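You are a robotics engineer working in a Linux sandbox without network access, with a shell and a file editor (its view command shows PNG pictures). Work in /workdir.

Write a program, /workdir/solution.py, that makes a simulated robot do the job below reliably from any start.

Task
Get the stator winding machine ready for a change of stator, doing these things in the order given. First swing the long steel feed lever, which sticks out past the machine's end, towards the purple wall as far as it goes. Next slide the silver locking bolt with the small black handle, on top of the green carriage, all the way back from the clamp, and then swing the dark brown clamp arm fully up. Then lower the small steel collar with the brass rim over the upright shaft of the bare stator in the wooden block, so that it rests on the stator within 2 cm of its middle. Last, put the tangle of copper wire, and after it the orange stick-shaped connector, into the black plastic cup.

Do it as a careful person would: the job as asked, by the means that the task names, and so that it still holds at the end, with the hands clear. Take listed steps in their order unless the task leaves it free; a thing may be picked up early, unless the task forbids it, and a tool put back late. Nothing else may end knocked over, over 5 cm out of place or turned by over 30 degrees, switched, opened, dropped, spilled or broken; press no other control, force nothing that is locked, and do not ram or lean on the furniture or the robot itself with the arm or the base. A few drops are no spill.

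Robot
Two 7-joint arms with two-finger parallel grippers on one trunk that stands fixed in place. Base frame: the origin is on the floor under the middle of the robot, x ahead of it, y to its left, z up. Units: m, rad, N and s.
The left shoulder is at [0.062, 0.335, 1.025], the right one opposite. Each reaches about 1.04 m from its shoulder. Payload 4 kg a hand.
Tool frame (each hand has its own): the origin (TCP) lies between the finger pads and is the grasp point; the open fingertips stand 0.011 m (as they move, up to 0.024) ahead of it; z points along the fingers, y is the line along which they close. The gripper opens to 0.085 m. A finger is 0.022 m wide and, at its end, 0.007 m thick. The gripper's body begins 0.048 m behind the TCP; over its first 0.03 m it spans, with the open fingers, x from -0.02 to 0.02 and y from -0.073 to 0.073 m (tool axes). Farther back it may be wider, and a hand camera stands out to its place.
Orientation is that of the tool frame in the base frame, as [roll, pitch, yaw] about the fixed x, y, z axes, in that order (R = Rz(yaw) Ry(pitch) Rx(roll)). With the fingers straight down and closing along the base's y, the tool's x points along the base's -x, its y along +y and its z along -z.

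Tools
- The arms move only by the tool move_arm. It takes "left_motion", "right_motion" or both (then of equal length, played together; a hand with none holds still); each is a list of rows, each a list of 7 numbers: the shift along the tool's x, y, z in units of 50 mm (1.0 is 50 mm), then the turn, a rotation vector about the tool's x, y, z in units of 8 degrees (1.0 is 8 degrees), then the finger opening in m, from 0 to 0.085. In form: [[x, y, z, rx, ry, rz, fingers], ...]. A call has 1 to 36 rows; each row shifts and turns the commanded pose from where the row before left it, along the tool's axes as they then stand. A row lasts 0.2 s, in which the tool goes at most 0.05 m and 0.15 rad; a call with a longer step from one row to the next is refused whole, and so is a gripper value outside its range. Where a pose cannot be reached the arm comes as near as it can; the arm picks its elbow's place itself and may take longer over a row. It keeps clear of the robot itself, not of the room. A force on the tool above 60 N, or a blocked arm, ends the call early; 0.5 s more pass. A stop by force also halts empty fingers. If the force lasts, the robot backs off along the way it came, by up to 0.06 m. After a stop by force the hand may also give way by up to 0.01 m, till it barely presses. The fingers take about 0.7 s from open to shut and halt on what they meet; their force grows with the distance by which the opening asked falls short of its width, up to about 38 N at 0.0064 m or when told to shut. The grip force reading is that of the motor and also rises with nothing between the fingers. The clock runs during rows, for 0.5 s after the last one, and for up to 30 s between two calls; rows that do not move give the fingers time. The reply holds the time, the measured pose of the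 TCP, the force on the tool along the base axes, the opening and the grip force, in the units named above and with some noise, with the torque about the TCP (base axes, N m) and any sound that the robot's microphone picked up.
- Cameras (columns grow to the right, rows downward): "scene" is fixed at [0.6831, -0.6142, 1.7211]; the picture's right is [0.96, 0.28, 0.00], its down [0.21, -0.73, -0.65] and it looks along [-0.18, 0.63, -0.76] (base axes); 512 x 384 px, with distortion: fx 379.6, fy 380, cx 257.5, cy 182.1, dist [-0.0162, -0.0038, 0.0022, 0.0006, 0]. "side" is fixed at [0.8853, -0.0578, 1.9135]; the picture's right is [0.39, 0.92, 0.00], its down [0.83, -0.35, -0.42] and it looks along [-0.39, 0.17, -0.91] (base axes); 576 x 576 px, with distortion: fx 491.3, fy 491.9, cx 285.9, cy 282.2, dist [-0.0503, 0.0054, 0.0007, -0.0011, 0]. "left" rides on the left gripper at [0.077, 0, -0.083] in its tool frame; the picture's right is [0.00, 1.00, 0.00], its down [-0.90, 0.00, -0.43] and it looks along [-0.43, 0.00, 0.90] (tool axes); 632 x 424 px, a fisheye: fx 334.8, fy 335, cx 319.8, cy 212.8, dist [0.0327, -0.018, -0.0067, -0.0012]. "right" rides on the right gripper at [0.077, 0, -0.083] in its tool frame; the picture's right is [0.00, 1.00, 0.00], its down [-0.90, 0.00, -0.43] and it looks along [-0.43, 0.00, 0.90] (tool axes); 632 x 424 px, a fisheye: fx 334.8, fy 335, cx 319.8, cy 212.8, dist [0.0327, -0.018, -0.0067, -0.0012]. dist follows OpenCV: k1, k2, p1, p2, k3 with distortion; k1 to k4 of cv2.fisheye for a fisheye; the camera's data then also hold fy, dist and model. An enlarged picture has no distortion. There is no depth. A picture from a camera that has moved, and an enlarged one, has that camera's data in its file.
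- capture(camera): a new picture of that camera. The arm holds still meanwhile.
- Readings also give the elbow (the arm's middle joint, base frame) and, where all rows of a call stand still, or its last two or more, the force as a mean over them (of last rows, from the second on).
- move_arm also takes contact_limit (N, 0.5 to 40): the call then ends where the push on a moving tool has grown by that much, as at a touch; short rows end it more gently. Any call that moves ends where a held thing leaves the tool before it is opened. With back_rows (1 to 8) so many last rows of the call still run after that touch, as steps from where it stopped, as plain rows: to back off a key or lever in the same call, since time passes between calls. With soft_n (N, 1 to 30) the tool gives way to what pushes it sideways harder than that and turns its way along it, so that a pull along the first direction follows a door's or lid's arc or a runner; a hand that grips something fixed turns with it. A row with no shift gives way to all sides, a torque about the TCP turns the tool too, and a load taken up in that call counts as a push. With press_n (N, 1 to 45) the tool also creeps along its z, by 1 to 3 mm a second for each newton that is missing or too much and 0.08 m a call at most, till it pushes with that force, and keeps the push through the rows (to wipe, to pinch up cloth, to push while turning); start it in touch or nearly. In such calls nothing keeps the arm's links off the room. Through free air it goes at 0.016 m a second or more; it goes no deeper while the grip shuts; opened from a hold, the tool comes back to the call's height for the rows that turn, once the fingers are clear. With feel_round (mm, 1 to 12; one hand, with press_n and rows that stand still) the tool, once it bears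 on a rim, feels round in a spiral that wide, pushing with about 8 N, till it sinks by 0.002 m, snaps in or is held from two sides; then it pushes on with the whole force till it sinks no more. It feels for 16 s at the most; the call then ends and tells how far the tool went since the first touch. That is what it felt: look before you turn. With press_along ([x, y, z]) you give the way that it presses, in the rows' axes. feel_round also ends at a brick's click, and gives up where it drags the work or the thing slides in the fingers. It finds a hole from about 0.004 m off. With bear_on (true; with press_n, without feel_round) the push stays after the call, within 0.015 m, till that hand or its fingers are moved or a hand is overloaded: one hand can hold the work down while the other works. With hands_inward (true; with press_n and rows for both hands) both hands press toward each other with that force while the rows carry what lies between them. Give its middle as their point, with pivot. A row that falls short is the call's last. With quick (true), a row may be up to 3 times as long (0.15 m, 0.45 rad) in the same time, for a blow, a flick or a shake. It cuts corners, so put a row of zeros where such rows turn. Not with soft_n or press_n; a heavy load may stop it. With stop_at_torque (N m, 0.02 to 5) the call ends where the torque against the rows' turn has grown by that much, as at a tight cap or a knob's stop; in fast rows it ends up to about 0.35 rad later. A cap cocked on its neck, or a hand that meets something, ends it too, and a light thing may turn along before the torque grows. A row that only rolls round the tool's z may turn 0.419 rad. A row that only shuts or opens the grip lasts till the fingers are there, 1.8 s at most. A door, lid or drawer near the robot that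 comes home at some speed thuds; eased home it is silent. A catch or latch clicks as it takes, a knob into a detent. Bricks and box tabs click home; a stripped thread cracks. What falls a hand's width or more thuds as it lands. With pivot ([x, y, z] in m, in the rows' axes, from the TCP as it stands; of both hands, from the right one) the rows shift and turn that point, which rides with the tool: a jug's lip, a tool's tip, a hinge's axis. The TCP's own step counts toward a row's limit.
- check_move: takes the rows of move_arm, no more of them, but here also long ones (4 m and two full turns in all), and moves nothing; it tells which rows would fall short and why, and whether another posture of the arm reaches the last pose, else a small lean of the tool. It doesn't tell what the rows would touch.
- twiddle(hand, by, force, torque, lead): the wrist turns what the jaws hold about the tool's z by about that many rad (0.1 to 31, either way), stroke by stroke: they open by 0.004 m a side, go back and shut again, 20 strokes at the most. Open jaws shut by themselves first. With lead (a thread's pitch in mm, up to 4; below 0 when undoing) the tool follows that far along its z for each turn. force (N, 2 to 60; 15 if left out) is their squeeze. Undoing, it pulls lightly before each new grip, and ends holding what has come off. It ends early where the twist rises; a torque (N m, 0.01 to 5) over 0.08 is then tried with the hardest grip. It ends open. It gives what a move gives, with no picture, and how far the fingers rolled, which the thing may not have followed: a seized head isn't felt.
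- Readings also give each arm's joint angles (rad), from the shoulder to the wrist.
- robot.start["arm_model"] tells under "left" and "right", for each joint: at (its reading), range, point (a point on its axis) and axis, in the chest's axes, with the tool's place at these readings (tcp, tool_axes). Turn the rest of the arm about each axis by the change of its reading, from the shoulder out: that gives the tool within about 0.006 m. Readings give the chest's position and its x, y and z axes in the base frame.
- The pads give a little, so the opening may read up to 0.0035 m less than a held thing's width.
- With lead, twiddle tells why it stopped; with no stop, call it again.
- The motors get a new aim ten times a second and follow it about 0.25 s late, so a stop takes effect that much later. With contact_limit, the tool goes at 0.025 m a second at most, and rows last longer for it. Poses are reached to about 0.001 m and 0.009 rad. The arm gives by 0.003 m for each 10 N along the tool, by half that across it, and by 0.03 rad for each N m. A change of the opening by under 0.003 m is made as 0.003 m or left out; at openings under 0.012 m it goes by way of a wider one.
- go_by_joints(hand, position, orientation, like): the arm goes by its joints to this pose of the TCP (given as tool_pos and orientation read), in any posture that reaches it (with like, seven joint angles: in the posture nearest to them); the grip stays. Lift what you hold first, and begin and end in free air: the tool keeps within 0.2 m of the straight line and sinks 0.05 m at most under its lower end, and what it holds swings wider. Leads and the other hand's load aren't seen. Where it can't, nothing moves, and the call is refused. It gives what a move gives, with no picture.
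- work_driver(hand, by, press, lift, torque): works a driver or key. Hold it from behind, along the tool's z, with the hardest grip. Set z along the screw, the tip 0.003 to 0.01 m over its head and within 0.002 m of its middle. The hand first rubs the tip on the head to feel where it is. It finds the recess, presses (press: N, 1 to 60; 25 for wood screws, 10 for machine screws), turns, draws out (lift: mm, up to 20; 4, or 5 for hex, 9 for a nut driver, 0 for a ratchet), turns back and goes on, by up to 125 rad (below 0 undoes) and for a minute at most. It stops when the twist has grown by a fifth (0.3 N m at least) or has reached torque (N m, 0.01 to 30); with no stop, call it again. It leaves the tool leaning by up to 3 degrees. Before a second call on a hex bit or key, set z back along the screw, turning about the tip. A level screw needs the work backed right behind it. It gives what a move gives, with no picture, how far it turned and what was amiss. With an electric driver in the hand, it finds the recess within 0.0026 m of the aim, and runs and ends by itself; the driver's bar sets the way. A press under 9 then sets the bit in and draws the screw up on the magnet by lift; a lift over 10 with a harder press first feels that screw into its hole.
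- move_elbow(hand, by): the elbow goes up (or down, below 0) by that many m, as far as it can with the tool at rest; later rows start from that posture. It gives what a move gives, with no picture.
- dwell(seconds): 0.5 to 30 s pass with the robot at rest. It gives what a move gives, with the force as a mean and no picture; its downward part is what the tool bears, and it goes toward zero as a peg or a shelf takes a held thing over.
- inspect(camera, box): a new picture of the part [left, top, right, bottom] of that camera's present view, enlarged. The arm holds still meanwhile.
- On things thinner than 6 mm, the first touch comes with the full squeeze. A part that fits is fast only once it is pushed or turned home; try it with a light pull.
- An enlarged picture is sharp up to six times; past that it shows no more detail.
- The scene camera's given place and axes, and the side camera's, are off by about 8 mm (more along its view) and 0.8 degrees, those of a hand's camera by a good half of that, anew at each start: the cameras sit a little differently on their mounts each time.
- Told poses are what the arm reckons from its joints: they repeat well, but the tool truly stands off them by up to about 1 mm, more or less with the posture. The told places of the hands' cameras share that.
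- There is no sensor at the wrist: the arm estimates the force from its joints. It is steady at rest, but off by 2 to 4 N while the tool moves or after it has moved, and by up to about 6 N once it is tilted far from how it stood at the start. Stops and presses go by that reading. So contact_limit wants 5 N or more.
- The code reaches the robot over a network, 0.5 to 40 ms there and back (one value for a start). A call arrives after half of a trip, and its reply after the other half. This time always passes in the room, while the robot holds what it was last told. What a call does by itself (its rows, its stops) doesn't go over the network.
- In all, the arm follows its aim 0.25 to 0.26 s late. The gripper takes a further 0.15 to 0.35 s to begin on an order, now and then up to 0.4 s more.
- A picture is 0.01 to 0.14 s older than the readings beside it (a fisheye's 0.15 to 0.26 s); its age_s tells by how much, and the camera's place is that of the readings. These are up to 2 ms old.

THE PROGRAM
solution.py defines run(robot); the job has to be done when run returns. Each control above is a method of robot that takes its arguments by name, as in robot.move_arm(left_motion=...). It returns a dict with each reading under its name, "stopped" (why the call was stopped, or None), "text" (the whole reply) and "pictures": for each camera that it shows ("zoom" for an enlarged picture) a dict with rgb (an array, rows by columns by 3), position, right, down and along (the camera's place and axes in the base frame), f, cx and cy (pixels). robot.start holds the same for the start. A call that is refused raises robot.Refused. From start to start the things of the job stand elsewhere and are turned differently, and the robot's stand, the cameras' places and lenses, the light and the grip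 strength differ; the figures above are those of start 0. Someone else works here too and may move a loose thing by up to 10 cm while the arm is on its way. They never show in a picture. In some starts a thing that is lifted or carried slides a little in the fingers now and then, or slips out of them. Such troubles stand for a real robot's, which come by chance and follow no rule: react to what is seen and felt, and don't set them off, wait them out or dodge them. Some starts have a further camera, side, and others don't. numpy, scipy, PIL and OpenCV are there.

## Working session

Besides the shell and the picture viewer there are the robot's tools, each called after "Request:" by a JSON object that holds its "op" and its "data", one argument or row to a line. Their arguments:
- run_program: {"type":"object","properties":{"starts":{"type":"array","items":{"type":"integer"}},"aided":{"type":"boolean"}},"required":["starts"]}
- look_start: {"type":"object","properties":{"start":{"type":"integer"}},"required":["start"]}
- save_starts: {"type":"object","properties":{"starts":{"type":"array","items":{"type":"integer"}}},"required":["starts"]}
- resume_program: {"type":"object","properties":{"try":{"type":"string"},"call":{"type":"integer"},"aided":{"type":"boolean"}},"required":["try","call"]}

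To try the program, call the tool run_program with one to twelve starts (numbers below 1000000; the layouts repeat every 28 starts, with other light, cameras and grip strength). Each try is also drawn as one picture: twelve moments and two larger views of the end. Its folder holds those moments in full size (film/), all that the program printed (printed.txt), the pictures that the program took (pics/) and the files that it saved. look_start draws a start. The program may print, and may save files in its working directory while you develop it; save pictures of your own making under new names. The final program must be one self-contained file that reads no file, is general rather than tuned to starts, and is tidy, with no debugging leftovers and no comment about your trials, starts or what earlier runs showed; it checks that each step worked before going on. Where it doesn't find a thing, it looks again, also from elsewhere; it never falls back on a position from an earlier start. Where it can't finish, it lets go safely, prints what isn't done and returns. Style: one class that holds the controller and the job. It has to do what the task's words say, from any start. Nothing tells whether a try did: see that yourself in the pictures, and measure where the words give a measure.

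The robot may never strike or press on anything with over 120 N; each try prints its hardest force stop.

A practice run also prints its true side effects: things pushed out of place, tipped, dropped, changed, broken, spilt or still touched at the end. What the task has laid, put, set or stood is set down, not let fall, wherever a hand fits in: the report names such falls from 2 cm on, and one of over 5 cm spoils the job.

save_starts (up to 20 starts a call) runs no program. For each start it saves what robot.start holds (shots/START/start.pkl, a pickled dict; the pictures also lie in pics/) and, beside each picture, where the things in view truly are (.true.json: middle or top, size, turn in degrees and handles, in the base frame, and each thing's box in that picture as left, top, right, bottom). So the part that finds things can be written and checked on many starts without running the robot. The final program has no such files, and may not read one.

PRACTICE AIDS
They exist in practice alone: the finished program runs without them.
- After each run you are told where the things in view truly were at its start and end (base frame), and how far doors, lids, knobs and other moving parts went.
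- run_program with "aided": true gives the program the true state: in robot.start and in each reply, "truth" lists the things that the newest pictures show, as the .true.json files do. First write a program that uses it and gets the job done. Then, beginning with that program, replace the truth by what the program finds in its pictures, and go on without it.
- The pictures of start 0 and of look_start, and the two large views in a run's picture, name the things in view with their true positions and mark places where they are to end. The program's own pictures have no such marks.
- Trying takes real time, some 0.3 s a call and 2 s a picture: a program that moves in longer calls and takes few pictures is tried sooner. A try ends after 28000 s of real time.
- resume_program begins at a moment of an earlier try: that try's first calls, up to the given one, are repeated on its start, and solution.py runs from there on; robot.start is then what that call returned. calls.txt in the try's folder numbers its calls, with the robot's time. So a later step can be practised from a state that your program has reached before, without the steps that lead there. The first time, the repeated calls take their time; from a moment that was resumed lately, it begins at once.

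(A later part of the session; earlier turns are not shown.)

```bash
cd /workdir && ls && wc -l p_*.py && cat p_head.py
```

```text
build.py
cal_left.pkl
cal_right.pkl
cam.py
data.py
e1.py
e2.py
e3.py
e4.py
e5.py
e6.py
e7.py
e8.py
env.py
kin.py
lib.py
mont.py
ortho.py
p_dev.py
p_head.py
p_init.py
p_job.py
p_move.py
p_plan.py
p_see.py
p_see0.py
pics
runs
shots
solution.py
start0
t1.py
t10.py
t11.py
t12.py
t13.py
t14.py
t15.py
t16.py
t17.py
t18.py
t19.py
t2.py
t20.py
t3.py
t4.py
t5.py
t6.py
t7.py
t8.py
t9.py
truth_tab.py
tune.py
v
xp.sh
   71 p_dev.py
  205 p_head.py
   23 p_init.py
  174 p_job.py
  106 p_move.py
  180 p_plan.py
  180 p_see.py
   82 p_see0.py
 1021 total
"""Make the stator winding machine ready for a change of stator.

The hand cameras calibrate themselves from a few overlapping pictures, a model of the
machine is fitted to those pictures, and every move is planned against that model.

Machine frame: the origin lies on the machine's bed under the feed lever's pivot, u runs
along the push rod towards the carriage, v away from the purple wall, and w up.
A hand's pose is six numbers: the TCP (base frame), the lean of the fingers from straight
down (a heading times an angle), and the heading of the side that carries the camera.
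"""
import itertools
from types import SimpleNamespace

import cv2
import numpy as np
from scipy import ndimage
from scipy.spatial.transform import Rotation

HANDS = ("left", "right")
UP = np.array([0.0, 0.0, 1.0])
FINGERS_DOWN = np.diag([1.0, -1.0, -1.0])
CAMERA_PLACE = np.array([0.077, 0.0, -0.083])
CAMERA_ALONG = np.array([-0.43, 0.0, 0.903])
MOUNT_SPREAD = np.repeat([0.004, 0.008], 3)
FULL_OPEN = 0.085
ROW_SHIFT, ROW_TURN, MOST_ROWS = 0.05, np.radians(8), 36
POSE_WEIGHTS = np.array([1, 1, 1, 0.3, 0.3, 0.3])
ELBOW_UP = [0.0, 0.25, 0.0, 1.1, 0.0, 1.6, 0.0]
ELBOW_OUT = [-1.1, 1.3, -1.55, 1.7, -0.55, 0.2, 0.5]

# The machine's dimensions, in the machine frame.
BED_HEIGHT = 0.85
BED = ((-0.109, 0.45), (-0.213, 0.282))
LEVER_HEIGHT, LEVER_GRIP, LEVER_LENGTH, LEVER_WIDTH = 0.082, 0.26, 0.30, 0.022
LEVER_IN, LEVER_OUT = np.radians([152.0, 208.0])
CARRIAGE_TRAVEL = 0.07
BOLT_PEG, BOLT_TRAVEL, BOLT_GUIDE_TOP = np.array([0.2335, 0.1075, 0.21]), 0.055, 0.197
CLAMP_HINGE, CLAMP_RADIUS = np.array([0.291, 0.146, 0.168]), 0.0485
CLAMP_DOWN, CLAMP_UP, CLAMP_CATCH = np.radians([8.3, 123.3, 24.0])
PEG_WIDTH = 0.012
FIXED_BLOCKS = (
    ((-0.098, 0.165), (-0.105, 0.024), (0.0, 0.068)),  # lever pedestal
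    ((-0.048, 0.02), (-0.04, 0.078), (0.068, 0.089)),  # lever plate
    ((-0.075, -0.04), (-0.05, 0.01), (0.068, 0.089)),
    ((-0.048, -0.019), (0.053, 0.097), (0.04, 0.07)),  # yoke
    ((0.085, 0.133), (0.05, 0.10), (0.0, 0.082)),  # push rod guide
    ((0.21, 0.45), (0.005, 0.145), (0.0, 0.024)),  # rails
    ((0.225, 0.35), (0.03, 0.116), (0.0, 0.165)),  # carriage
    ((0.238, 0.262), (0.097, 0.118), (0.0, BOLT_GUIDE_TOP)),  # bolt post
    ((0.295, 0.33), (0.11, 0.162), (0.0, 0.135)),  # bracket
    ((0.277, 0.38), (0.212, 0.268), (0.0, 0.007)),  # rod rest
    ((0.285, 0.36), (0.21, 0.24), (0.0, 0.04)),
    ((0.312, 0.332), (0.24, 0.263), (0.0, 0.018)),
    ((0.39, 0.5), (0.22, 0.25), (0.0, 0.06)),  # foot of the guard
    ((0.45, 1.2), (-0.12, 0.15), (0.0, 0.29)),  # wire guides and flyer
    ((0.48, 1.2), (-0.15, 0.32), (-0.3, 0.48)),  # guard and controls
    ((0.55, 1.2), (0.62, 1.2), (-0.85, 0.2)),  # cabinet
    ((0.03, 0.33), (-0.21, -0.115), (0.0, 0.28)),  # varnish bottles
    ((0.07, 0.15), (-0.1, -0.02), (0.0, 0.11)),  # bearings
    ((0.295, 0.335), (-0.08, -0.04), (0.0, 0.14)),  # oil bottle
    ((-1.0, 1.5), (-0.5, -0.27), (-0.85, 1.5)),  # wall
)
FIXED_RODS = (
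    ((-0.02, 0.075, 0.055), (0.24, 0.075, 0.055), 0.01),  # push rod
    ((0.246, 0.226, 0.033), (0.372, 0.226, 0.033), 0.005),  # rod on its rest
    ((0.41, 0.235, 0.03), (0.46, 0.14, 0.25), 0.012),  # wire guide
)

# The loose things.
STAND_SIZE = np.array([0.16, 0.12, 0.10])
STATOR_RADIUS, STATOR_FACE, HUB_TOP, SHAFT_TOP, SHAFT_RADIUS = 0.076, 0.118, 0.129, 0.204, 0.0075
COLLAR_HEIGHT, COLLAR_RADIUS, RIM_RADIUS, RIM_HEIGHT = 0.030, 0.0125, 0.017, 0.006
CUP_HEIGHT, CUP_RADIUS, CUP_FOOT_RADIUS, CUP_FLOOR = 0.04, 0.046, 0.038, 0.004
WIRE_SIZE = np.array([0.032, 0.022, 0.011])
CONNECTOR_LENGTH, CONNECTOR_RADIUS = 0.066, 0.0065

# Colours as log(red / green), log(green / blue) and log brightness: the middle and the spread.
PAINTS = {
    "green": ((-0.3, 0.32, 4.8), (0.24, 0.35, 3.0)),
    "brass": ((0.15, 0.45, 4.7), (0.13, 0.17, 1.3)),
    "orange": ((0.53, 0.46, 5.2), (0.16, 0.2, 1.2)),
    "copper": ((0.35, 0.26, 5.1), (0.18, 0.18, 0.8)),
    "brown": ((0.32, 0.19, 4.4), (0.16, 0.16, 1.1)),
    "black": ((0.02, 0.0, 3.4), (0.13, 0.14, 0.85)),
    "white": ((0.03, 0.0, 5.3), (0.13, 0.14, 0.7)),
}


def unit(vector):
    return vector / (np.linalg.norm(vector, axis=-1, keepdims=True) + 1e-12)


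def wrap(angle):
    return (angle + np.pi) % (2 * np.pi) - np.pi


def level(heading):
    """Level unit vectors with these headings."""
    return np.stack([np.cos(heading), np.sin(heading), np.zeros_like(heading)], -1)


def bearing(vector):
    return np.arctan2(vector[..., 1], vector[..., 0])


def turn(rotvec):
    """Rotation matrices of rotation vectors, for any leading shape."""
    rotvec = np.asarray(rotvec, float)
    return Rotation.from_rotvec(rotvec.reshape(-1, 3)).as_matrix().reshape(rotvec.shape + (3,))


def grid(*axes):
    """All combinations of the values given for each column."""
    return np.array(list(itertools.product(*axes)), float)


def axes_of(pose):
    """The tool axes (as columns) of poses."""
    swing = np.stack([pose[..., 4], -pose[..., 3], np.zeros(pose.shape[:-1])], -1)
    return turn(swing) @ turn(pose[..., 5:6] * UP) @ FINGERS_DOWN


def pose_of(place, axes):
    """Poses from TCP places and tool axes."""
    along = axes[..., 2]
    lean = unit(along[..., :2]) * np.arccos(np.clip(-along[..., 2:], -1, 1))
    pose = np.zeros(np.broadcast_shapes(np.shape(place)[:-1], along.shape[:-1]) + (6,))
    pose[..., :3], pose[..., 3:5] = place, lean
    rest = FINGERS_DOWN @ np.swapaxes(axes_of(pose), -1, -2) @ axes
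    pose[..., 5] = bearing(rest[..., 0])
    return pose


def leaning(heading, tilt, spin=0.0):
    """Tool axes with the fingers tilted towards a heading; without spin the camera is on top."""
    heading, tilt, spin = np.broadcast_arrays(heading, tilt, spin)
    return (turn(heading[..., None] * UP) @ turn(tilt[..., None] * [0, -1, 0])
            @ FINGERS_DOWN @ turn(spin[..., None] * UP))


def shifted(pose, shift):
    return pose + np.concatenate([shift, np.zeros_like(shift)], -1)


def between(poses, step=0.015, angle=0.1):
    """A path through poses, filled in with short steps."""
    path = [poses[0]]
    for start, end in zip(poses, poses[1:]):
        change = end - start
        count = max(np.linalg.norm(change[:3]) / step, np.linalg.norm(change[3:]) / angle)
        path.extend(np.linspace(start, end, int(count) + 2)[1:])


def finger_tip(opening):
    """How far the fingertips stand ahead of the TCP at an opening."""
    return -0.033 + np.sqrt(0.0575 ** 2 - (opening / 2 - 0.0055) ** 2)


def hand_balls(opening, per_link=3):
    """The hand as balls in the tool frame: x, y, z and radius."""
    half, tip = opening / 2, finger_tip(opening)
    crank = np.arccos((half - 0.0055) / 0.0575) - 0.99
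    knuckle = np.array([half + 0.0257, tip - 0.051])
    links = (((half + 0.0037, tip - 0.0037), (half + 0.0037, tip - 0.02), 0.0073, 0.0042),
             ((half + 0.006, tip - 0.025), (half + 0.0077, tip - 0.0445), 0.007, 0.006),
             ((half + 0.014, tip - 0.046), knuckle, 0.007, 0.0075),
             (knuckle, (0.0306 + 0.0317 * np.cos(crank), -0.0835 + 0.0317 * np.sin(crank)), 0.007, 0.0075),
             ((half + 0.0077, tip - 0.0445), (0.0132, -0.0775), 0.013, 0.007))
    balls = [(x * across, side * y, z, radius)
             for start, end, across, radius in links for y, z in np.linspace(start, end, per_link)
             for side in (-1, 1) for x in (-1, 1)]
    balls += [(0, y, -0.08, 0.021) for y in (-0.025, 0, 0.025)]
    balls += [(0, 0, z, 0.043) for z in (-0.11, -0.135)]
    balls += [(0, 0, z, 0.05) for z in np.arange(-0.17, -0.33, -0.035)]
    balls += [(0.083, 0, -0.096, 0.024), (0.055, 0, -0.11, 0.02)]
    balls += [(0.058, y, -0.157, 0.025) for y in (-0.028, 0, 0.028)]
    return np.array(balls)


def block_distance(points, bounds):
    bounds = np.asarray(bounds)
    out = np.maximum(bounds[:, 0] - points, points - bounds[:, 1])
    return np.linalg.norm(np.maximum(out, 0), axis=-1) + np.minimum(out.max(-1), 0)


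def rod_distance(points, start, end, radius):
    start, span = np.asarray(start), np.subtract(end, start)
    share = np.clip((points - start) @ span / (span @ span), 0, 1)
    return np.linalg.norm(points - start - share[..., None] * span, axis=-1) - radius


def drum_distance(points, foot, height, radius, wall=None):
    """Distance from an upright drum, or from its wall; radius is a pair: at the foot and the top."""
    rise = points[..., 2] - foot[2]
    out = np.linalg.norm(points[..., :2] - foot[:2], axis=-1) - np.interp(rise, (0, height), radius)
    if wall:
        out = np.abs(out) - wall / 2
    over = np.maximum(rise - height, -rise)
    return np.hypot(np.maximum(out, 0), np.maximum(over, 0)) + np.minimum(np.maximum(out, over), 0)


def clamp_peg(angle):
    """The grip on the clamp's peg (machine frame) at angles of the clamp."""
    return CLAMP_HINGE + CLAMP_RADIUS * np.stack([np.cos(angle), np.zeros_like(angle), np.sin(angle)], -1)
```

```bash
cd /workdir && cat p_see.py p_init.py
```

```text
def view_of(picture):
    """A picture with its camera's data."""
    told = Rotation.from_matrix(np.array([picture[key] for key in ("right", "down", "along")]).T).as_matrix()
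    return SimpleNamespace(rgb=picture["rgb"], told_axes=told, told_place=np.array(picture["position"]),
                           focal=np.array([picture["f"], picture["fy"]]), dist=np.array(picture["dist"]),
                           centre=np.array([picture["cx"], picture["cy"]]), features=None, tints=None)


def seat_view(view, mount):
    """Place a view's camera, which sits on its mount with this shift and turn."""
    view.place = view.told_place + view.told_axes @ mount[:3]
    view.axes = view.told_axes @ turn(mount[3:])


def project(view, points):
    """The pixels at which a fisheye view shows points."""
    local = (points - view.place) @ view.axes
    out = np.hypot(local[..., :1], local[..., 1:2]) + 1e-9
    angle = np.minimum(np.arctan2(out, local[..., 2:]), 1.3)
    return local[..., :2] / out * angle * np.polyval([*view.dist[::-1], 1], angle ** 2) * view.focal + view.centre


def sight_lines(view, pixels):
    """The directions (camera frame) in which a fisheye view sees pixels."""
    flat = (pixels - view.centre) / view.focal
    out = angle = np.linalg.norm(flat, axis=-1, keepdims=True)
    for _ in range(6):
        angle = out / np.polyval([*view.dist[::-1], 1], angle ** 2)
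    return np.concatenate([unit(flat) * np.sin(angle), np.cos(angle)], -1)


def features_of(view):
    """A view's small SIFT features, as sight lines and descriptors."""
    if view.features is None:
        keys, marks = cv2.SIFT_create(1500, contrastThreshold=0.012).detectAndCompute(
            cv2.cvtColor(view.rgb, cv2.COLOR_RGB2GRAY), None)
        small = [k for k, key in enumerate(keys) if key.size < 10]
        pixels = np.array([keys[k].pt for k in small]).reshape(-1, 2) - 0.25
        marks = marks[small] if small else np.zeros((0, 128))
        view.features = sight_lines(view, pixels), np.sqrt(marks / marks.sum(1, keepdims=True))
    return view.features


def matches(first, second):
    """Pairs of sight lines along which two views see the same spots."""
    (lines, marks), (other_lines, other_marks) = features_of(first), features_of(second)
    if min(len(lines), len(other_lines)) < 2:
        return lines[:0], lines[:0]
    likeness = marks @ other_marks.T
    planes = unit(np.cross(second.place - first.place, lines @ first.axes.T))
    likeness[np.abs(planes @ second.axes @ other_lines.T) > 0.05] = 0
    partner = likeness.argmax(1)
    runner_up, best = np.partition(likeness, -2, axis=1)[:, -2:].T
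    good = (likeness.argmax(0)[partner] == np.arange(len(lines))) & (best > 0.88) & (1 - best < 0.64 * (1 - runner_up))
    return lines[good], other_lines[partner[good]]


def fit_mount(views):
    """The shift and turn of a camera on its mount that make its views agree."""
    pairs = [(first, second, *matches(first, second)) for first, second in itertools.combinations(views, 2)
             if np.linalg.norm(first.place - second.place) > 0.02]

    def misses(mount):
        for view in views:
            seat_view(view, mount)
        errors = [np.zeros(0)]
        for first, second, lines, other_lines in pairs:
            base, rays, other_rays = second.place - first.place, lines @ first.axes.T, other_lines @ second.axes.T
            planes, other_planes = np.cross(base, rays), np.cross(base, other_rays)
            errors.append((planes * other_rays).sum(1) / np.sqrt((planes ** 2 + other_planes ** 2).sum(1)))
        return np.concatenate(errors)

    mount = np.zeros(6)
    for scale in np.geomspace(0.012, 0.0018, 12):
        errors = misses(mount)
        slopes = np.array([(misses(mount + 1e-5 * step) - errors) / 1e-5 for step in np.eye(6)])
        weighted = slopes / (1 + (errors / scale) ** 2) / 0.003 ** 2
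        mount -= np.linalg.solve(weighted @ slopes.T + np.diag(MOUNT_SPREAD ** -2),
                                 weighted @ errors + mount / MOUNT_SPREAD ** 2)
    return mount, np.count_nonzero(np.abs(misses(mount)) < 0.003)


def tints_at(view, pixels):
    """Two hues and the brightness (all logarithmic) at pixels; NaN where the hand is in the way."""
    if view.tints is None:
        shades = np.log(cv2.GaussianBlur(view.rgb.astype(np.float32), (0, 0), 0.6) + 8)
        view.tints = np.dstack([shades[..., :2] - shades[..., 1:], shades.max(2)])
        balls = hand_balls(view.opening, 9)
        balls = balls[(balls[:, 2] > -0.085) & (balls[:, 3] < 0.022)]
        middles = view.tool[:3] + balls[:, :3] @ axes_of(view.tool).T
        sizes = view.focal[0] * (balls[:, 3] + 0.001) / np.linalg.norm(middles - view.place, axis=1)
        for pixel, size in zip(project(view, middles), sizes):
            cv2.circle(view.tints, np.round(pixel).astype(int).tolist(), int(size) + 1, (np.nan,) * 3, -1)
    return cv2.remap(view.tints, pixels.astype(np.float32), None, cv2.INTER_LINEAR, borderValue=(np.nan,) * 3)


def likeness(tints, paint):
    """How much tints look like a paint, from 0 to 1."""
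    middle, spread = np.array(PAINTS[paint], np.float32)
    return 1 / (1 + (((tints - middle) / spread) ** 2).sum(-1) ** 2)


def stroke(corners, count, tube=0.0):
    """Samples of an outline through corners: place, direction and the radius of a tube round it.
    Seen from the camera, the inside lies to the left."""
    corners = np.asarray(corners, float)
    spans = np.diff(corners, axis=0)
    places = corners[:-1, None] + ((np.arange(count) + 0.5) / count)[:, None] * spans[:, None]
    return np.column_stack([places.reshape(-1, 3), np.repeat(unit(spans), count, 0), np.full(len(spans) * count, tube)])


def rod(start, end, radius, count=8):
    return stroke([start, end, start], count, radius)


def ring(middle, radius, count=24, tube=0.0):
    """Samples of a level circle; with a radius below zero its inside and outside change places."""
    angles = np.arange(count) * 2 * np.pi / count
    return np.column_stack([middle + radius * level(angles), level(angles + np.pi / 2), np.full(count, tube)])


def slab(length, width, height, count, tube=0.0):
    """Samples of a level rectangle about the origin."""
    return stroke(np.array([[1, 1, 1], [-1, 1, 1], [-1, -1, 1], [1, -1, 1], [1, 1, 1]]) * [length / 2, width / 2, height],
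                  count, tube)


def placed(shape, place, axes=np.eye(3)):
    """A shape, which is a list of strokes with their paints, turned and then shifted."""
    return [(inside, outside, np.column_stack([samples[:, :3] @ axes.T + place, samples[:, 3:6] @ axes.T, samples[:, 6]]))
            for inside, outside, samples in shape]


def contrasts(view, shape, places, axes, reach):
    """How well each sample of a shape stands out in a view, for several places and turns of it.
    The picture is probed up to reach pixels to both sides of the outline."""
    samples = np.vstack([part[2] for part in shape])
    turned = np.swapaxes(axes, 1, 2)
    middles = places[:, None] + samples[:, :3] @ turned
    sights = middles - view.place
    outward = unit(np.cross(sights, samples[:, 3:6] @ turned))
    pixels = 1.2 + (reach - 1.2) * (np.arange(len(samples)) * 0.618 % 1)
    aside = np.linalg.norm(sights, axis=-1) / view.focal[0] * pixels
    tube = samples[:, 6]
    inner, outer = (tints_at(view, project(view, middles + offset[..., None] * outward))
                    for offset in (np.where(tube > 0, np.maximum(tube - aside, 0), -aside), tube + aside))
    ends = np.cumsum([len(part[2]) for part in shape])[:-1]
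    values = []
    for (inside, outside, _), within, without in zip(shape, np.split(inner, ends, 1), np.split(outer, ends, 1)):
        if inside:
            values.append(likeness(within, inside) - likeness(without, inside))
        elif outside:
            values.append(likeness(without, outside) - likeness(within, outside))
        else:
            step = np.linalg.norm((within - without) * [2, 2, 1], axis=-1)
            values.append(step / (step + 0.35))
    return np.hstack(values)


def showing(views, shape, places, axes, reach):
    """How well each view shows a shape, for several places and turns of it."""
    values = np.array([contrasts(view, shape, places, axes, reach) for view in views])
    return np.nansum(values, -1) / np.maximum(np.isfinite(values).sum(-1), 0.7 * values.shape[-1])


def climb(score, start, steps, reaches):
    """Better a few numbers by a pattern search, with shorter steps as the probes' reach shrinks."""
    moves = grid(*[(0, -1, 1) if step else (0,) for step in steps]) * steps
    moves = moves[np.count_nonzero(moves, 1) <= 2]
    best = np.array(start, float)
    for stage, reach in enumerate(reaches):
        for _ in range(6):
            options = best + moves / 2 ** stage
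            choice = np.argmax(score(options, reach))
            best = options[choice]
            if choice == 0:
                break
    return best


class StatorChange:
    """The robot's controller and the job."""

    def __init__(self, robot):
        self.robot = robot
        self.state = robot.start
        self.arms = {hand: self.read_arm(hand) for hand in HANDS}
        self.aim = {hand: self.measured(hand) for hand in HANDS}
        self.grip = dict.fromkeys(HANDS, FULL_OPEN)
        self.mount = {hand: np.zeros(6) for hand in HANDS}
        self.views = []
        self.machine = None
        self.things = {}
        self.held = None

    def read_arm(self, hand):
        model = self.state["arm_model"][hand]
        joints = np.array(model["point"])
        upper, fore, wrist = np.linalg.norm(np.diff([*joints[1::2], model["tcp"]], axis=0), axis=1)
        return SimpleNamespace(shoulder=joints[1] + self.state["chest position"], upper=upper, fore=fore,
                               wrist=wrist, bend_limit=model["range"][5][1])
```

```bash
cd /workdir && cat p_plan.py p_move.py
```

```text
    # ----- The model of the workplace -----

    def to_base(self, points):
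        return np.asarray(points, float) @ self.machine.axes.T + self.machine.origin

    def to_machine(self, points):
        return (points - self.machine.origin) @ self.machine.axes

    def moving_rods(self):
        """The lever, the bolt and the clamp as they stand now, as rods in the machine frame."""
        way = level(self.machine.lever)
        peg = BOLT_PEG - [self.machine.bolt, 0, 0]
        knob = clamp_peg(self.machine.clamp)
        hinge = np.array([CLAMP_HINGE[0], BOLT_PEG[1], CLAMP_HINGE[2]])
        return {"lever": [(0.06 * way + LEVER_HEIGHT * UP, LEVER_LENGTH * way + LEVER_HEIGHT * UP, LEVER_WIDTH / 2)],
                "bolt": [(peg - 0.015 * UP, peg + 0.006 * UP, 0.005),
                         (peg + [0, 0, -0.024], peg + [0.08, 0, -0.024], 0.007)],
                "clamp": [(knob - [0, 0.03, 0], knob, PEG_WIDTH / 2),
                          (hinge, hinge + 1.15 * (knob - CLAMP_HINGE), 0.009)]}

    def free_space(self, points, spare=()):
        """How far points (base frame) are from everything known, but for the things to spare."""
        local = self.to_machine(points)
        gaps = [block_distance(local, bounds) for bounds in FIXED_BLOCKS]
        gaps += [rod_distance(local, *rod) for rod in FIXED_RODS]
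        gaps += [rod_distance(local, *rod) for name, rods in self.moving_rods().items()
                 if name not in spare for rod in rods]
        if "bed" not in spare:
            gaps.append(block_distance(local, BED + ((-BED_HEIGHT, 0.0),)))
        if "stator" not in self.things:
            gaps.append(block_distance(local, ((-0.32, 0.45), (-0.25, 0.35), (0.0, SHAFT_TOP + 0.015))))
        for name, thing in self.things.items():
            if name in spare:
                continue
            if name == "stator":
                half = STAND_SIZE / 2
                gaps.append(block_distance((points - thing.place - half[2] * UP) @ turn(thing.heading * UP),
                                           np.stack([-half, half], 1)))
                gaps.append(drum_distance(points, thing.place + STAND_SIZE[2] * UP,
                                          STATOR_FACE + 0.004 - STAND_SIZE[2], (STATOR_RADIUS,) * 2))
                if "shaft" not in spare:
                    gaps.append(drum_distance(points, thing.place, SHAFT_TOP, (SHAFT_RADIUS,) * 2))
            elif name == "cup":
                gaps.append(drum_distance(points, thing.place, CUP_HEIGHT, (CUP_FOOT_RADIUS, CUP_RADIUS - 0.001), 0.002))
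            elif name == "collar":
                gaps.append(np.linalg.norm(points - thing.place, axis=-1) - 0.02)
        return np.min(gaps, 0)

    def clearance(self, poses, opening, spare=(), load=None):
        """The least gap between the hand (and its load, as balls) and its surroundings at poses."""
        balls = hand_balls(opening) if load is None else np.vstack([hand_balls(opening), load])
        points = poses[..., None, :3] + balls[:, :3] @ np.swapaxes(axes_of(poses), -1, -2)
        return (self.free_space(points, spare) - balls[:, 3]).min(-1)

    def reach(self, hand, poses):
        """What the arm has to spare at poses, in metres; below zero they are out of its reach."""
        arm = self.arms[hand]
        along = axes_of(poses)[..., 2]
        span = poses[..., :3] - arm.wrist * along - arm.shoulder
        length, out = np.linalg.norm(span, axis=-1), np.linalg.norm(span[..., :2], axis=-1)
        bend = np.arccos(np.clip((length ** 2 + arm.fore ** 2 - arm.upper ** 2) / (2 * length * arm.fore), -1, 1))
        slope = np.arctan2(span[..., 2], out) - bend
        forearm = level(bearing(span)) * np.cos(slope)[..., None] + np.sin(slope)[..., None] * UP
        wrist_bend = np.arccos(np.clip((forearm * along).sum(-1), -1, 1))
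        roll = np.abs(poses[..., 5] - bearing(span))
        elbow_out = out - arm.fore * np.cos(slope)
        return np.min([arm.upper + arm.fore - 0.008 - length, elbow_out - 0.04,
                       0.25 * (arm.bend_limit - 0.04 - wrist_bend), 0.1 * (2.5 - roll)], 0)

    def route(self, hand, goal, opening, spare=(), load=None):
        """A short path with good clearance from where the hand is to a goal."""
        start, shoulder = self.aim[hand], self.arms[hand].shoulder
        ends = np.array([start, goal])
        inward = -level(bearing(ends[:, :3] - shoulder))
        aside = level(bearing(goal - start) + np.pi / 2)
        options = [[start, goal]]
        for height, pull, swerve in grid((0.0, 0.13, 0.17, 0.22, 0.27, 0.32), (0, 0.05, 0.12), (0, -0.08, 0.08)):
            rise = np.maximum(self.machine.origin[2] + height - ends[:, 2:3], 0)
            first, last = shifted(ends, rise * UP + pull * inward)
            options.append([start, first, shifted((first + last) / 2, swerve * aside), last, goal])
        options.sort(key=lambda stops: np.linalg.norm(np.diff(stops, axis=0)[:, :3], axis=1).sum())
        at_ends = self.clearance(ends, opening, spare, load) - 0.002
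        stretch = min(0.0, self.reach(hand, ends).min()) - 0.002
        best, best_lack = None, np.inf
        for stops in options:
            path = between(stops)
            if self.reach(hand, path).min() < stretch:
                continue
            from_ends = np.linalg.norm(path[:, None, :3] - ends[:, :3], axis=-1)
            wanted = np.minimum(0.025, (at_ends + 0.2 * from_ends).min(1))
            gaps = self.clearance(path, opening, spare, load)
            lack = (wanted - gaps).max()
            if lack <= 0:
                return stops[1:]
            if lack < best_lack and gaps.min() > min(0.004, at_ends.min()):
                best, best_lack = stops[1:], lack
        return best

    def choose(self, hand, ways, merits, openings, spare, load=None, enough=0.007):
        """The best of several ways (each a row of poses), by their merit, reach and clearance."""
        reach = self.reach(hand, ways).min(1)
        roll = np.abs(ways[:, 0, 5] - bearing(ways[:, 0, :3] - self.arms[hand].shoulder))
        merits = merits + 0.15 * np.minimum(reach, 0.025) - 0.0004 * roll
        openings = np.broadcast_to(openings, merits.shape)
        order = [k for k in np.argsort(-merits) if reach[k] > 0]
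        best = None
        for first in range(0, len(order), 60):
            batch = np.array(order[first:first + 60])
            if best and merits[batch[0]] + enough <= best.merit:
                break
            for opening in np.unique(openings[batch]):
                picked = batch[openings[batch] == opening]
                gaps = np.full(len(picked), enough)
                for stage in range(ways.shape[1]):
                    alive = (gaps > 0) & (merits[picked] + gaps > (best.merit if best else -1))
                    picked, gaps = picked[alive], gaps[alive]
                    if len(picked):
                        gaps = np.minimum(gaps, self.clearance(ways[picked, stage], opening, spare, load))
                for k, gap in zip(picked, gaps):
                    if gap > 0 and (not best or merits[k] + gap > best.merit):
                        best = SimpleNamespace(hand=hand, way=ways[k], opening=opening, merit=merits[k] + gap, gap=gap)
        return best

    def plan_grasp(self, hand, name):
        """The best way for a hand to take a thing: poses from the grip back to free air."""
        thing = self.things[name]
        tilts, headings = np.radians(np.arange(-20, 61, 5)), np.radians(np.arange(0, 360, 10))
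        floors, slides = (0.0015,), (0,)
        if name == "collar":
            top, liked_tilt, floors = COLLAR_HEIGHT, 0.4, (RIM_HEIGHT + 0.002, RIM_HEIGHT + 0.006, RIM_HEIGHT + 0.01)
            tilts = tilts[(tilts > -0.01) & (tilts < 0.8)]
        elif name == "wire":
            top, liked_tilt = WIRE_SIZE[2], 0.15
        else:
            top, liked_tilt, slides = 2 * CONNECTOR_RADIUS, 0.2, (0, -0.008, 0.008)
            headings = thing.heading + np.radians([0, -8, 8, 180, 172, 188])
        heading, tilt, floor, slide, slant, upright = grid(headings, tilts, floors, slides, (0, 0.4), (0, 0.03)).T
        askew = np.abs(np.sin(heading - thing.heading)) * (name != "collar")
        width = {"collar": 2 * COLLAR_RADIUS + 0 * askew, "connector": 2 * CONNECTOR_RADIUS + 0.022 * askew,
                 "wire": np.hypot(WIRE_SIZE[0] * askew, WIRE_SIZE[1] * np.sqrt(1 - askew ** 2))}[name]
        axes = leaning(heading, tilt)
        pad = grid(np.linspace(-0.011, 0.011, 12), (0,), finger_tip(width.min()) - np.linspace(0, 0.037, 19))
        pad = pad @ np.swapaxes(axes, 1, 2)
        rise = floor - pad[..., 2].min(1)
        touching = (pad[..., 2] + rise[:, None] < top)[..., None]
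        middle = (pad * touching).sum(1) / touching.sum(1)
        places = (thing.place + slide[:, None] * level(thing.heading) - middle * [1, 1, 0]
                  + (rise - top / 2)[:, None] * UP)
        lifts = np.array([0, 0.015, 0.03, 0.05, 0.08])
        retreats = slant[:, None] * np.maximum(lifts - upright[:, None], 0)
        shifts = lifts[:, None] * UP - retreats[..., None] * level(heading)[:, None]
        ways = shifted(pose_of(places, axes)[:, None], shifts)
        room = self.free_space(thing.place + shifts - (top / 2 - 0.003) * UP, (name, "bed"))
        scrape = np.maximum(np.minimum(room[:, :1], 0.024) - room, 0)[:, 2:].max(1)
        merits = (-0.006 * np.abs(tilt - liked_tilt) - 0.004 * askew - 0.15 * np.abs(slide) - 0.001 * slant
                  - 0.4 * (floor - min(floors)) - scrape)
        merits[(slant == 0) & (upright > 0)] = -1
        return self.choose(hand, ways, merits, np.round((width + 0.011) / 0.002) * 0.002, (name, "bed"))

    def plan_drop(self, hand, name, axes, centre, way, width):
        """The best way to lay a thing in the cup; it is held with these tool axes, at a centre
        (tool frame), and lies along a level way."""
        cup = self.things["cup"].place
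        half = CONNECTOR_LENGTH / 2 - 0.004 if name == "connector" else 0.008
        radius = CONNECTOR_RADIUS if name == "connector" else WIRE_SIZE[2] / 2
        load = np.array([np.append(centre + k * half * (way @ axes), radius) for k in (-1, 0, 1)])
        spots = np.vstack([np.zeros(3), (0.006 if name == "connector" else 0.014) * level(np.arange(6) * np.pi / 3)])
        yaw, pitch, roll, spot = grid(np.radians(np.arange(0, 360, 15)), np.radians([0, -12, 12, -24, 24]),
                                      np.radians([0, -15, 15]), range(len(spots))).T
        new = (turn(yaw[:, None] * UP) @ turn(pitch[:, None] * np.cross(UP, way)) @ turn(roll[:, None] * way) @ axes)
        balls = np.vstack([load, hand_balls(width + 0.01)[:12]])
        lowest = ((balls[:, :3] @ np.swapaxes(new, 1, 2))[..., 2] - balls[:, 3]).min(1)
        under = WIRE_SIZE[2] if name == "connector" else 0.0
        places = cup + spots[spot.astype(int)] - (new @ centre) * [1, 1, 0]
        places[:, 2] += CUP_FLOOR + under + 0.002 - lowest
        fall = (places + new @ centre)[:, 2] - cup[2] - CUP_FLOOR - radius
        ways = shifted(pose_of(places, new)[:, None], np.array([0, 0.02, 0.045, 0.07])[:, None] * UP)
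        merits = -0.2 * fall - 0.001 * (np.abs(roll) + np.abs(pitch)) - 0.0003 * (spot > 0)
        return self.choose(hand, ways, merits, width + 0.01, (name, "bed"), load)

    # ----- Moving -----

    def measured(self, hand):
        axes = Rotation.from_euler("xyz", self.state[f"{hand}_orientation"]).as_matrix()
        pose = pose_of(np.array(self.state[f"{hand}_tool_pos"]), axes)
        out = bearing(pose[:3] - self.arms[hand].shoulder)
        pose[5] = out + wrap(pose[5] - out)
        return pose

    def move(self, hand, stops, step=0.035, pushing=False, **options):
        """Take a hand through poses, and tell whether nothing stopped it. With pushing, the next
        move starts from the pose asked for and not from the one reached."""
        path = between([self.aim[hand], *stops], step, 0.44 if options.get("quick") else 0.1)
        axes = axes_of(path)
        shifts = np.einsum("ni,nij->nj", np.diff(path[:, :3], axis=0), axes[:-1])
        turns = Rotation.from_matrix(np.swapaxes(axes[:-1], 1, 2) @ axes[1:]).as_rotvec()
        rows = np.column_stack([shifts / ROW_SHIFT, turns / ROW_TURN, np.full(len(shifts), self.grip[hand])])
        for part in np.array_split(rows, -(-len(rows) // MOST_ROWS)):
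            self.state = self.robot.move_arm(**{f"{hand}_motion": part.tolist()}, **options)
            if self.state["stopped"]:
                break
        reached = self.measured(hand)
        arrived = not self.state["stopped"] and (pushing or np.linalg.norm((reached - path[-1]) * POSE_WEIGHTS) < 0.008)
        self.aim[hand] = path[-1] if pushing and arrived else reached
        return arrived

    def change_posture(self, hand, goal, posture):
        """Take a hand to a pose by its joints, with the arm as near to a posture as may be."""
        try:
            self.state = self.robot.go_by_joints(
                hand=hand, position=goal[:3].tolist(), like=posture,
                orientation=Rotation.from_matrix(axes_of(goal)).as_euler("xyz").tolist())
        except self.robot.Refused as e:
            log('REFUSED', e)
            return False
        self.aim[hand] = self.measured(hand)
        return not self.state["stopped"]

    def fingers(self, hand, opening):
        """Set the fingers and tell the opening that they come to."""
        self.grip[hand] = float(np.clip(opening, 0, FULL_OPEN))
        self.state = self.robot.move_arm(**{f"{hand}_motion": [[0] * 6 + [self.grip[hand]]] * 3})
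        return self.state[f"{hand}_opening"]

    def travel(self, hand, goal, spare=()):
        """Take a hand to a pose through free air."""
        load = self.held.balls if self.held else None
        stops = self.route(hand, goal, self.held.width if self.held else self.grip[hand], spare, load)
        return stops is not None and self.move(hand, stops, step=0.025 if self.held else 0.035)

    def rest_pose(self, hand):
        """A pose high up and as far to the side as the room allows."""
        shoulder = self.arms[hand].shoulder
        outward = np.sign(shoulder[1]) * np.radians(np.arange(20, -21, -5))
        poses = pose_of(shoulder + 0.45 * level(outward) + 0.18 * UP, leaning(outward, 0.15))
        return poses[np.argmax(np.minimum(self.clearance(poses, FULL_OPEN), 0.07))]

    def rest(self, hand):
        if np.linalg.norm(self.aim[hand][:3] - self.rest_pose(hand)[:3]) > 0.01:
            self.travel(hand, self.rest_pose(hand))

    def make_room(self, hand):
        """Take the other hand out of this one's way."""
        self.rest(HANDS[1 - HANDS.index(hand)])

    # ----- Looking -----

    def snap(self, hand):
        """A settled picture from a hand's camera."""
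        self.state = self.robot.dwell(seconds=0.5)
        view = view_of(self.robot.capture(camera=hand)["pictures"][hand])
        view.hand, view.tool, view.opening = hand, self.measured(hand), self.state[f"{hand}_opening"]
        seat_view(view, self.mount[hand])
        self.views.append(view)
        return view

    def vantages(self, hand, target, count, distances=(0.3, 0.36, 0.42)):
        """Well spread poses from which a hand's camera has a clear sight of a point."""
        out = bearing(target - self.arms[hand].shoulder)
        heading, tilt, spin, distance = grid(out + np.radians(np.arange(-45, 46, 15)), np.radians([10, 25, 40, 55]),
                                             np.radians([-50, 0, 50]), distances).T
        axes = leaning(heading, tilt, spin)
        cameras = target - distance[:, None] * (axes @ CAMERA_ALONG)
        poses = pose_of(cameras - axes @ CAMERA_PLACE, axes)
        usable = self.reach(hand, poses) > 0.01
        poses, cameras, distance = poses[usable], cameras[usable], distance[usable]
        usable = self.clearance(poses, self.grip[hand], (), self.held.balls if self.held else None) > 0.03
        poses, cameras, distance = poses[usable], cameras[usable], distance[usable]
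        if not len(poses):
            return []
        marks = np.column_stack([unit(cameras - target), 0.5 * poses[:, 5]])
        apart = np.linalg.norm(marks - marks.mean(0), axis=1)
        chosen = [np.argmin(apart + 3 * distance)]
        while len(chosen) < count:
            apart = np.linalg.norm(marks[:, None] - marks[chosen], axis=-1).min(1)
            chosen.append(np.argmax(apart - 2 * distance))
        poses = poses[np.unique(chosen)]
        order = min(itertools.permutations(poses),
                    key=lambda way: np.linalg.norm(np.diff([self.aim[hand], *way], axis=0) * POSE_WEIGHTS, axis=1).sum())
        return list(order)

    def look(self, hand, target, count, **options):
        """Pictures of a point from several sides."""
        self.make_room(hand)
        return [self.snap(hand) for pose in self.vantages(hand, target, count, **options) if self.travel(hand, pose)]
```

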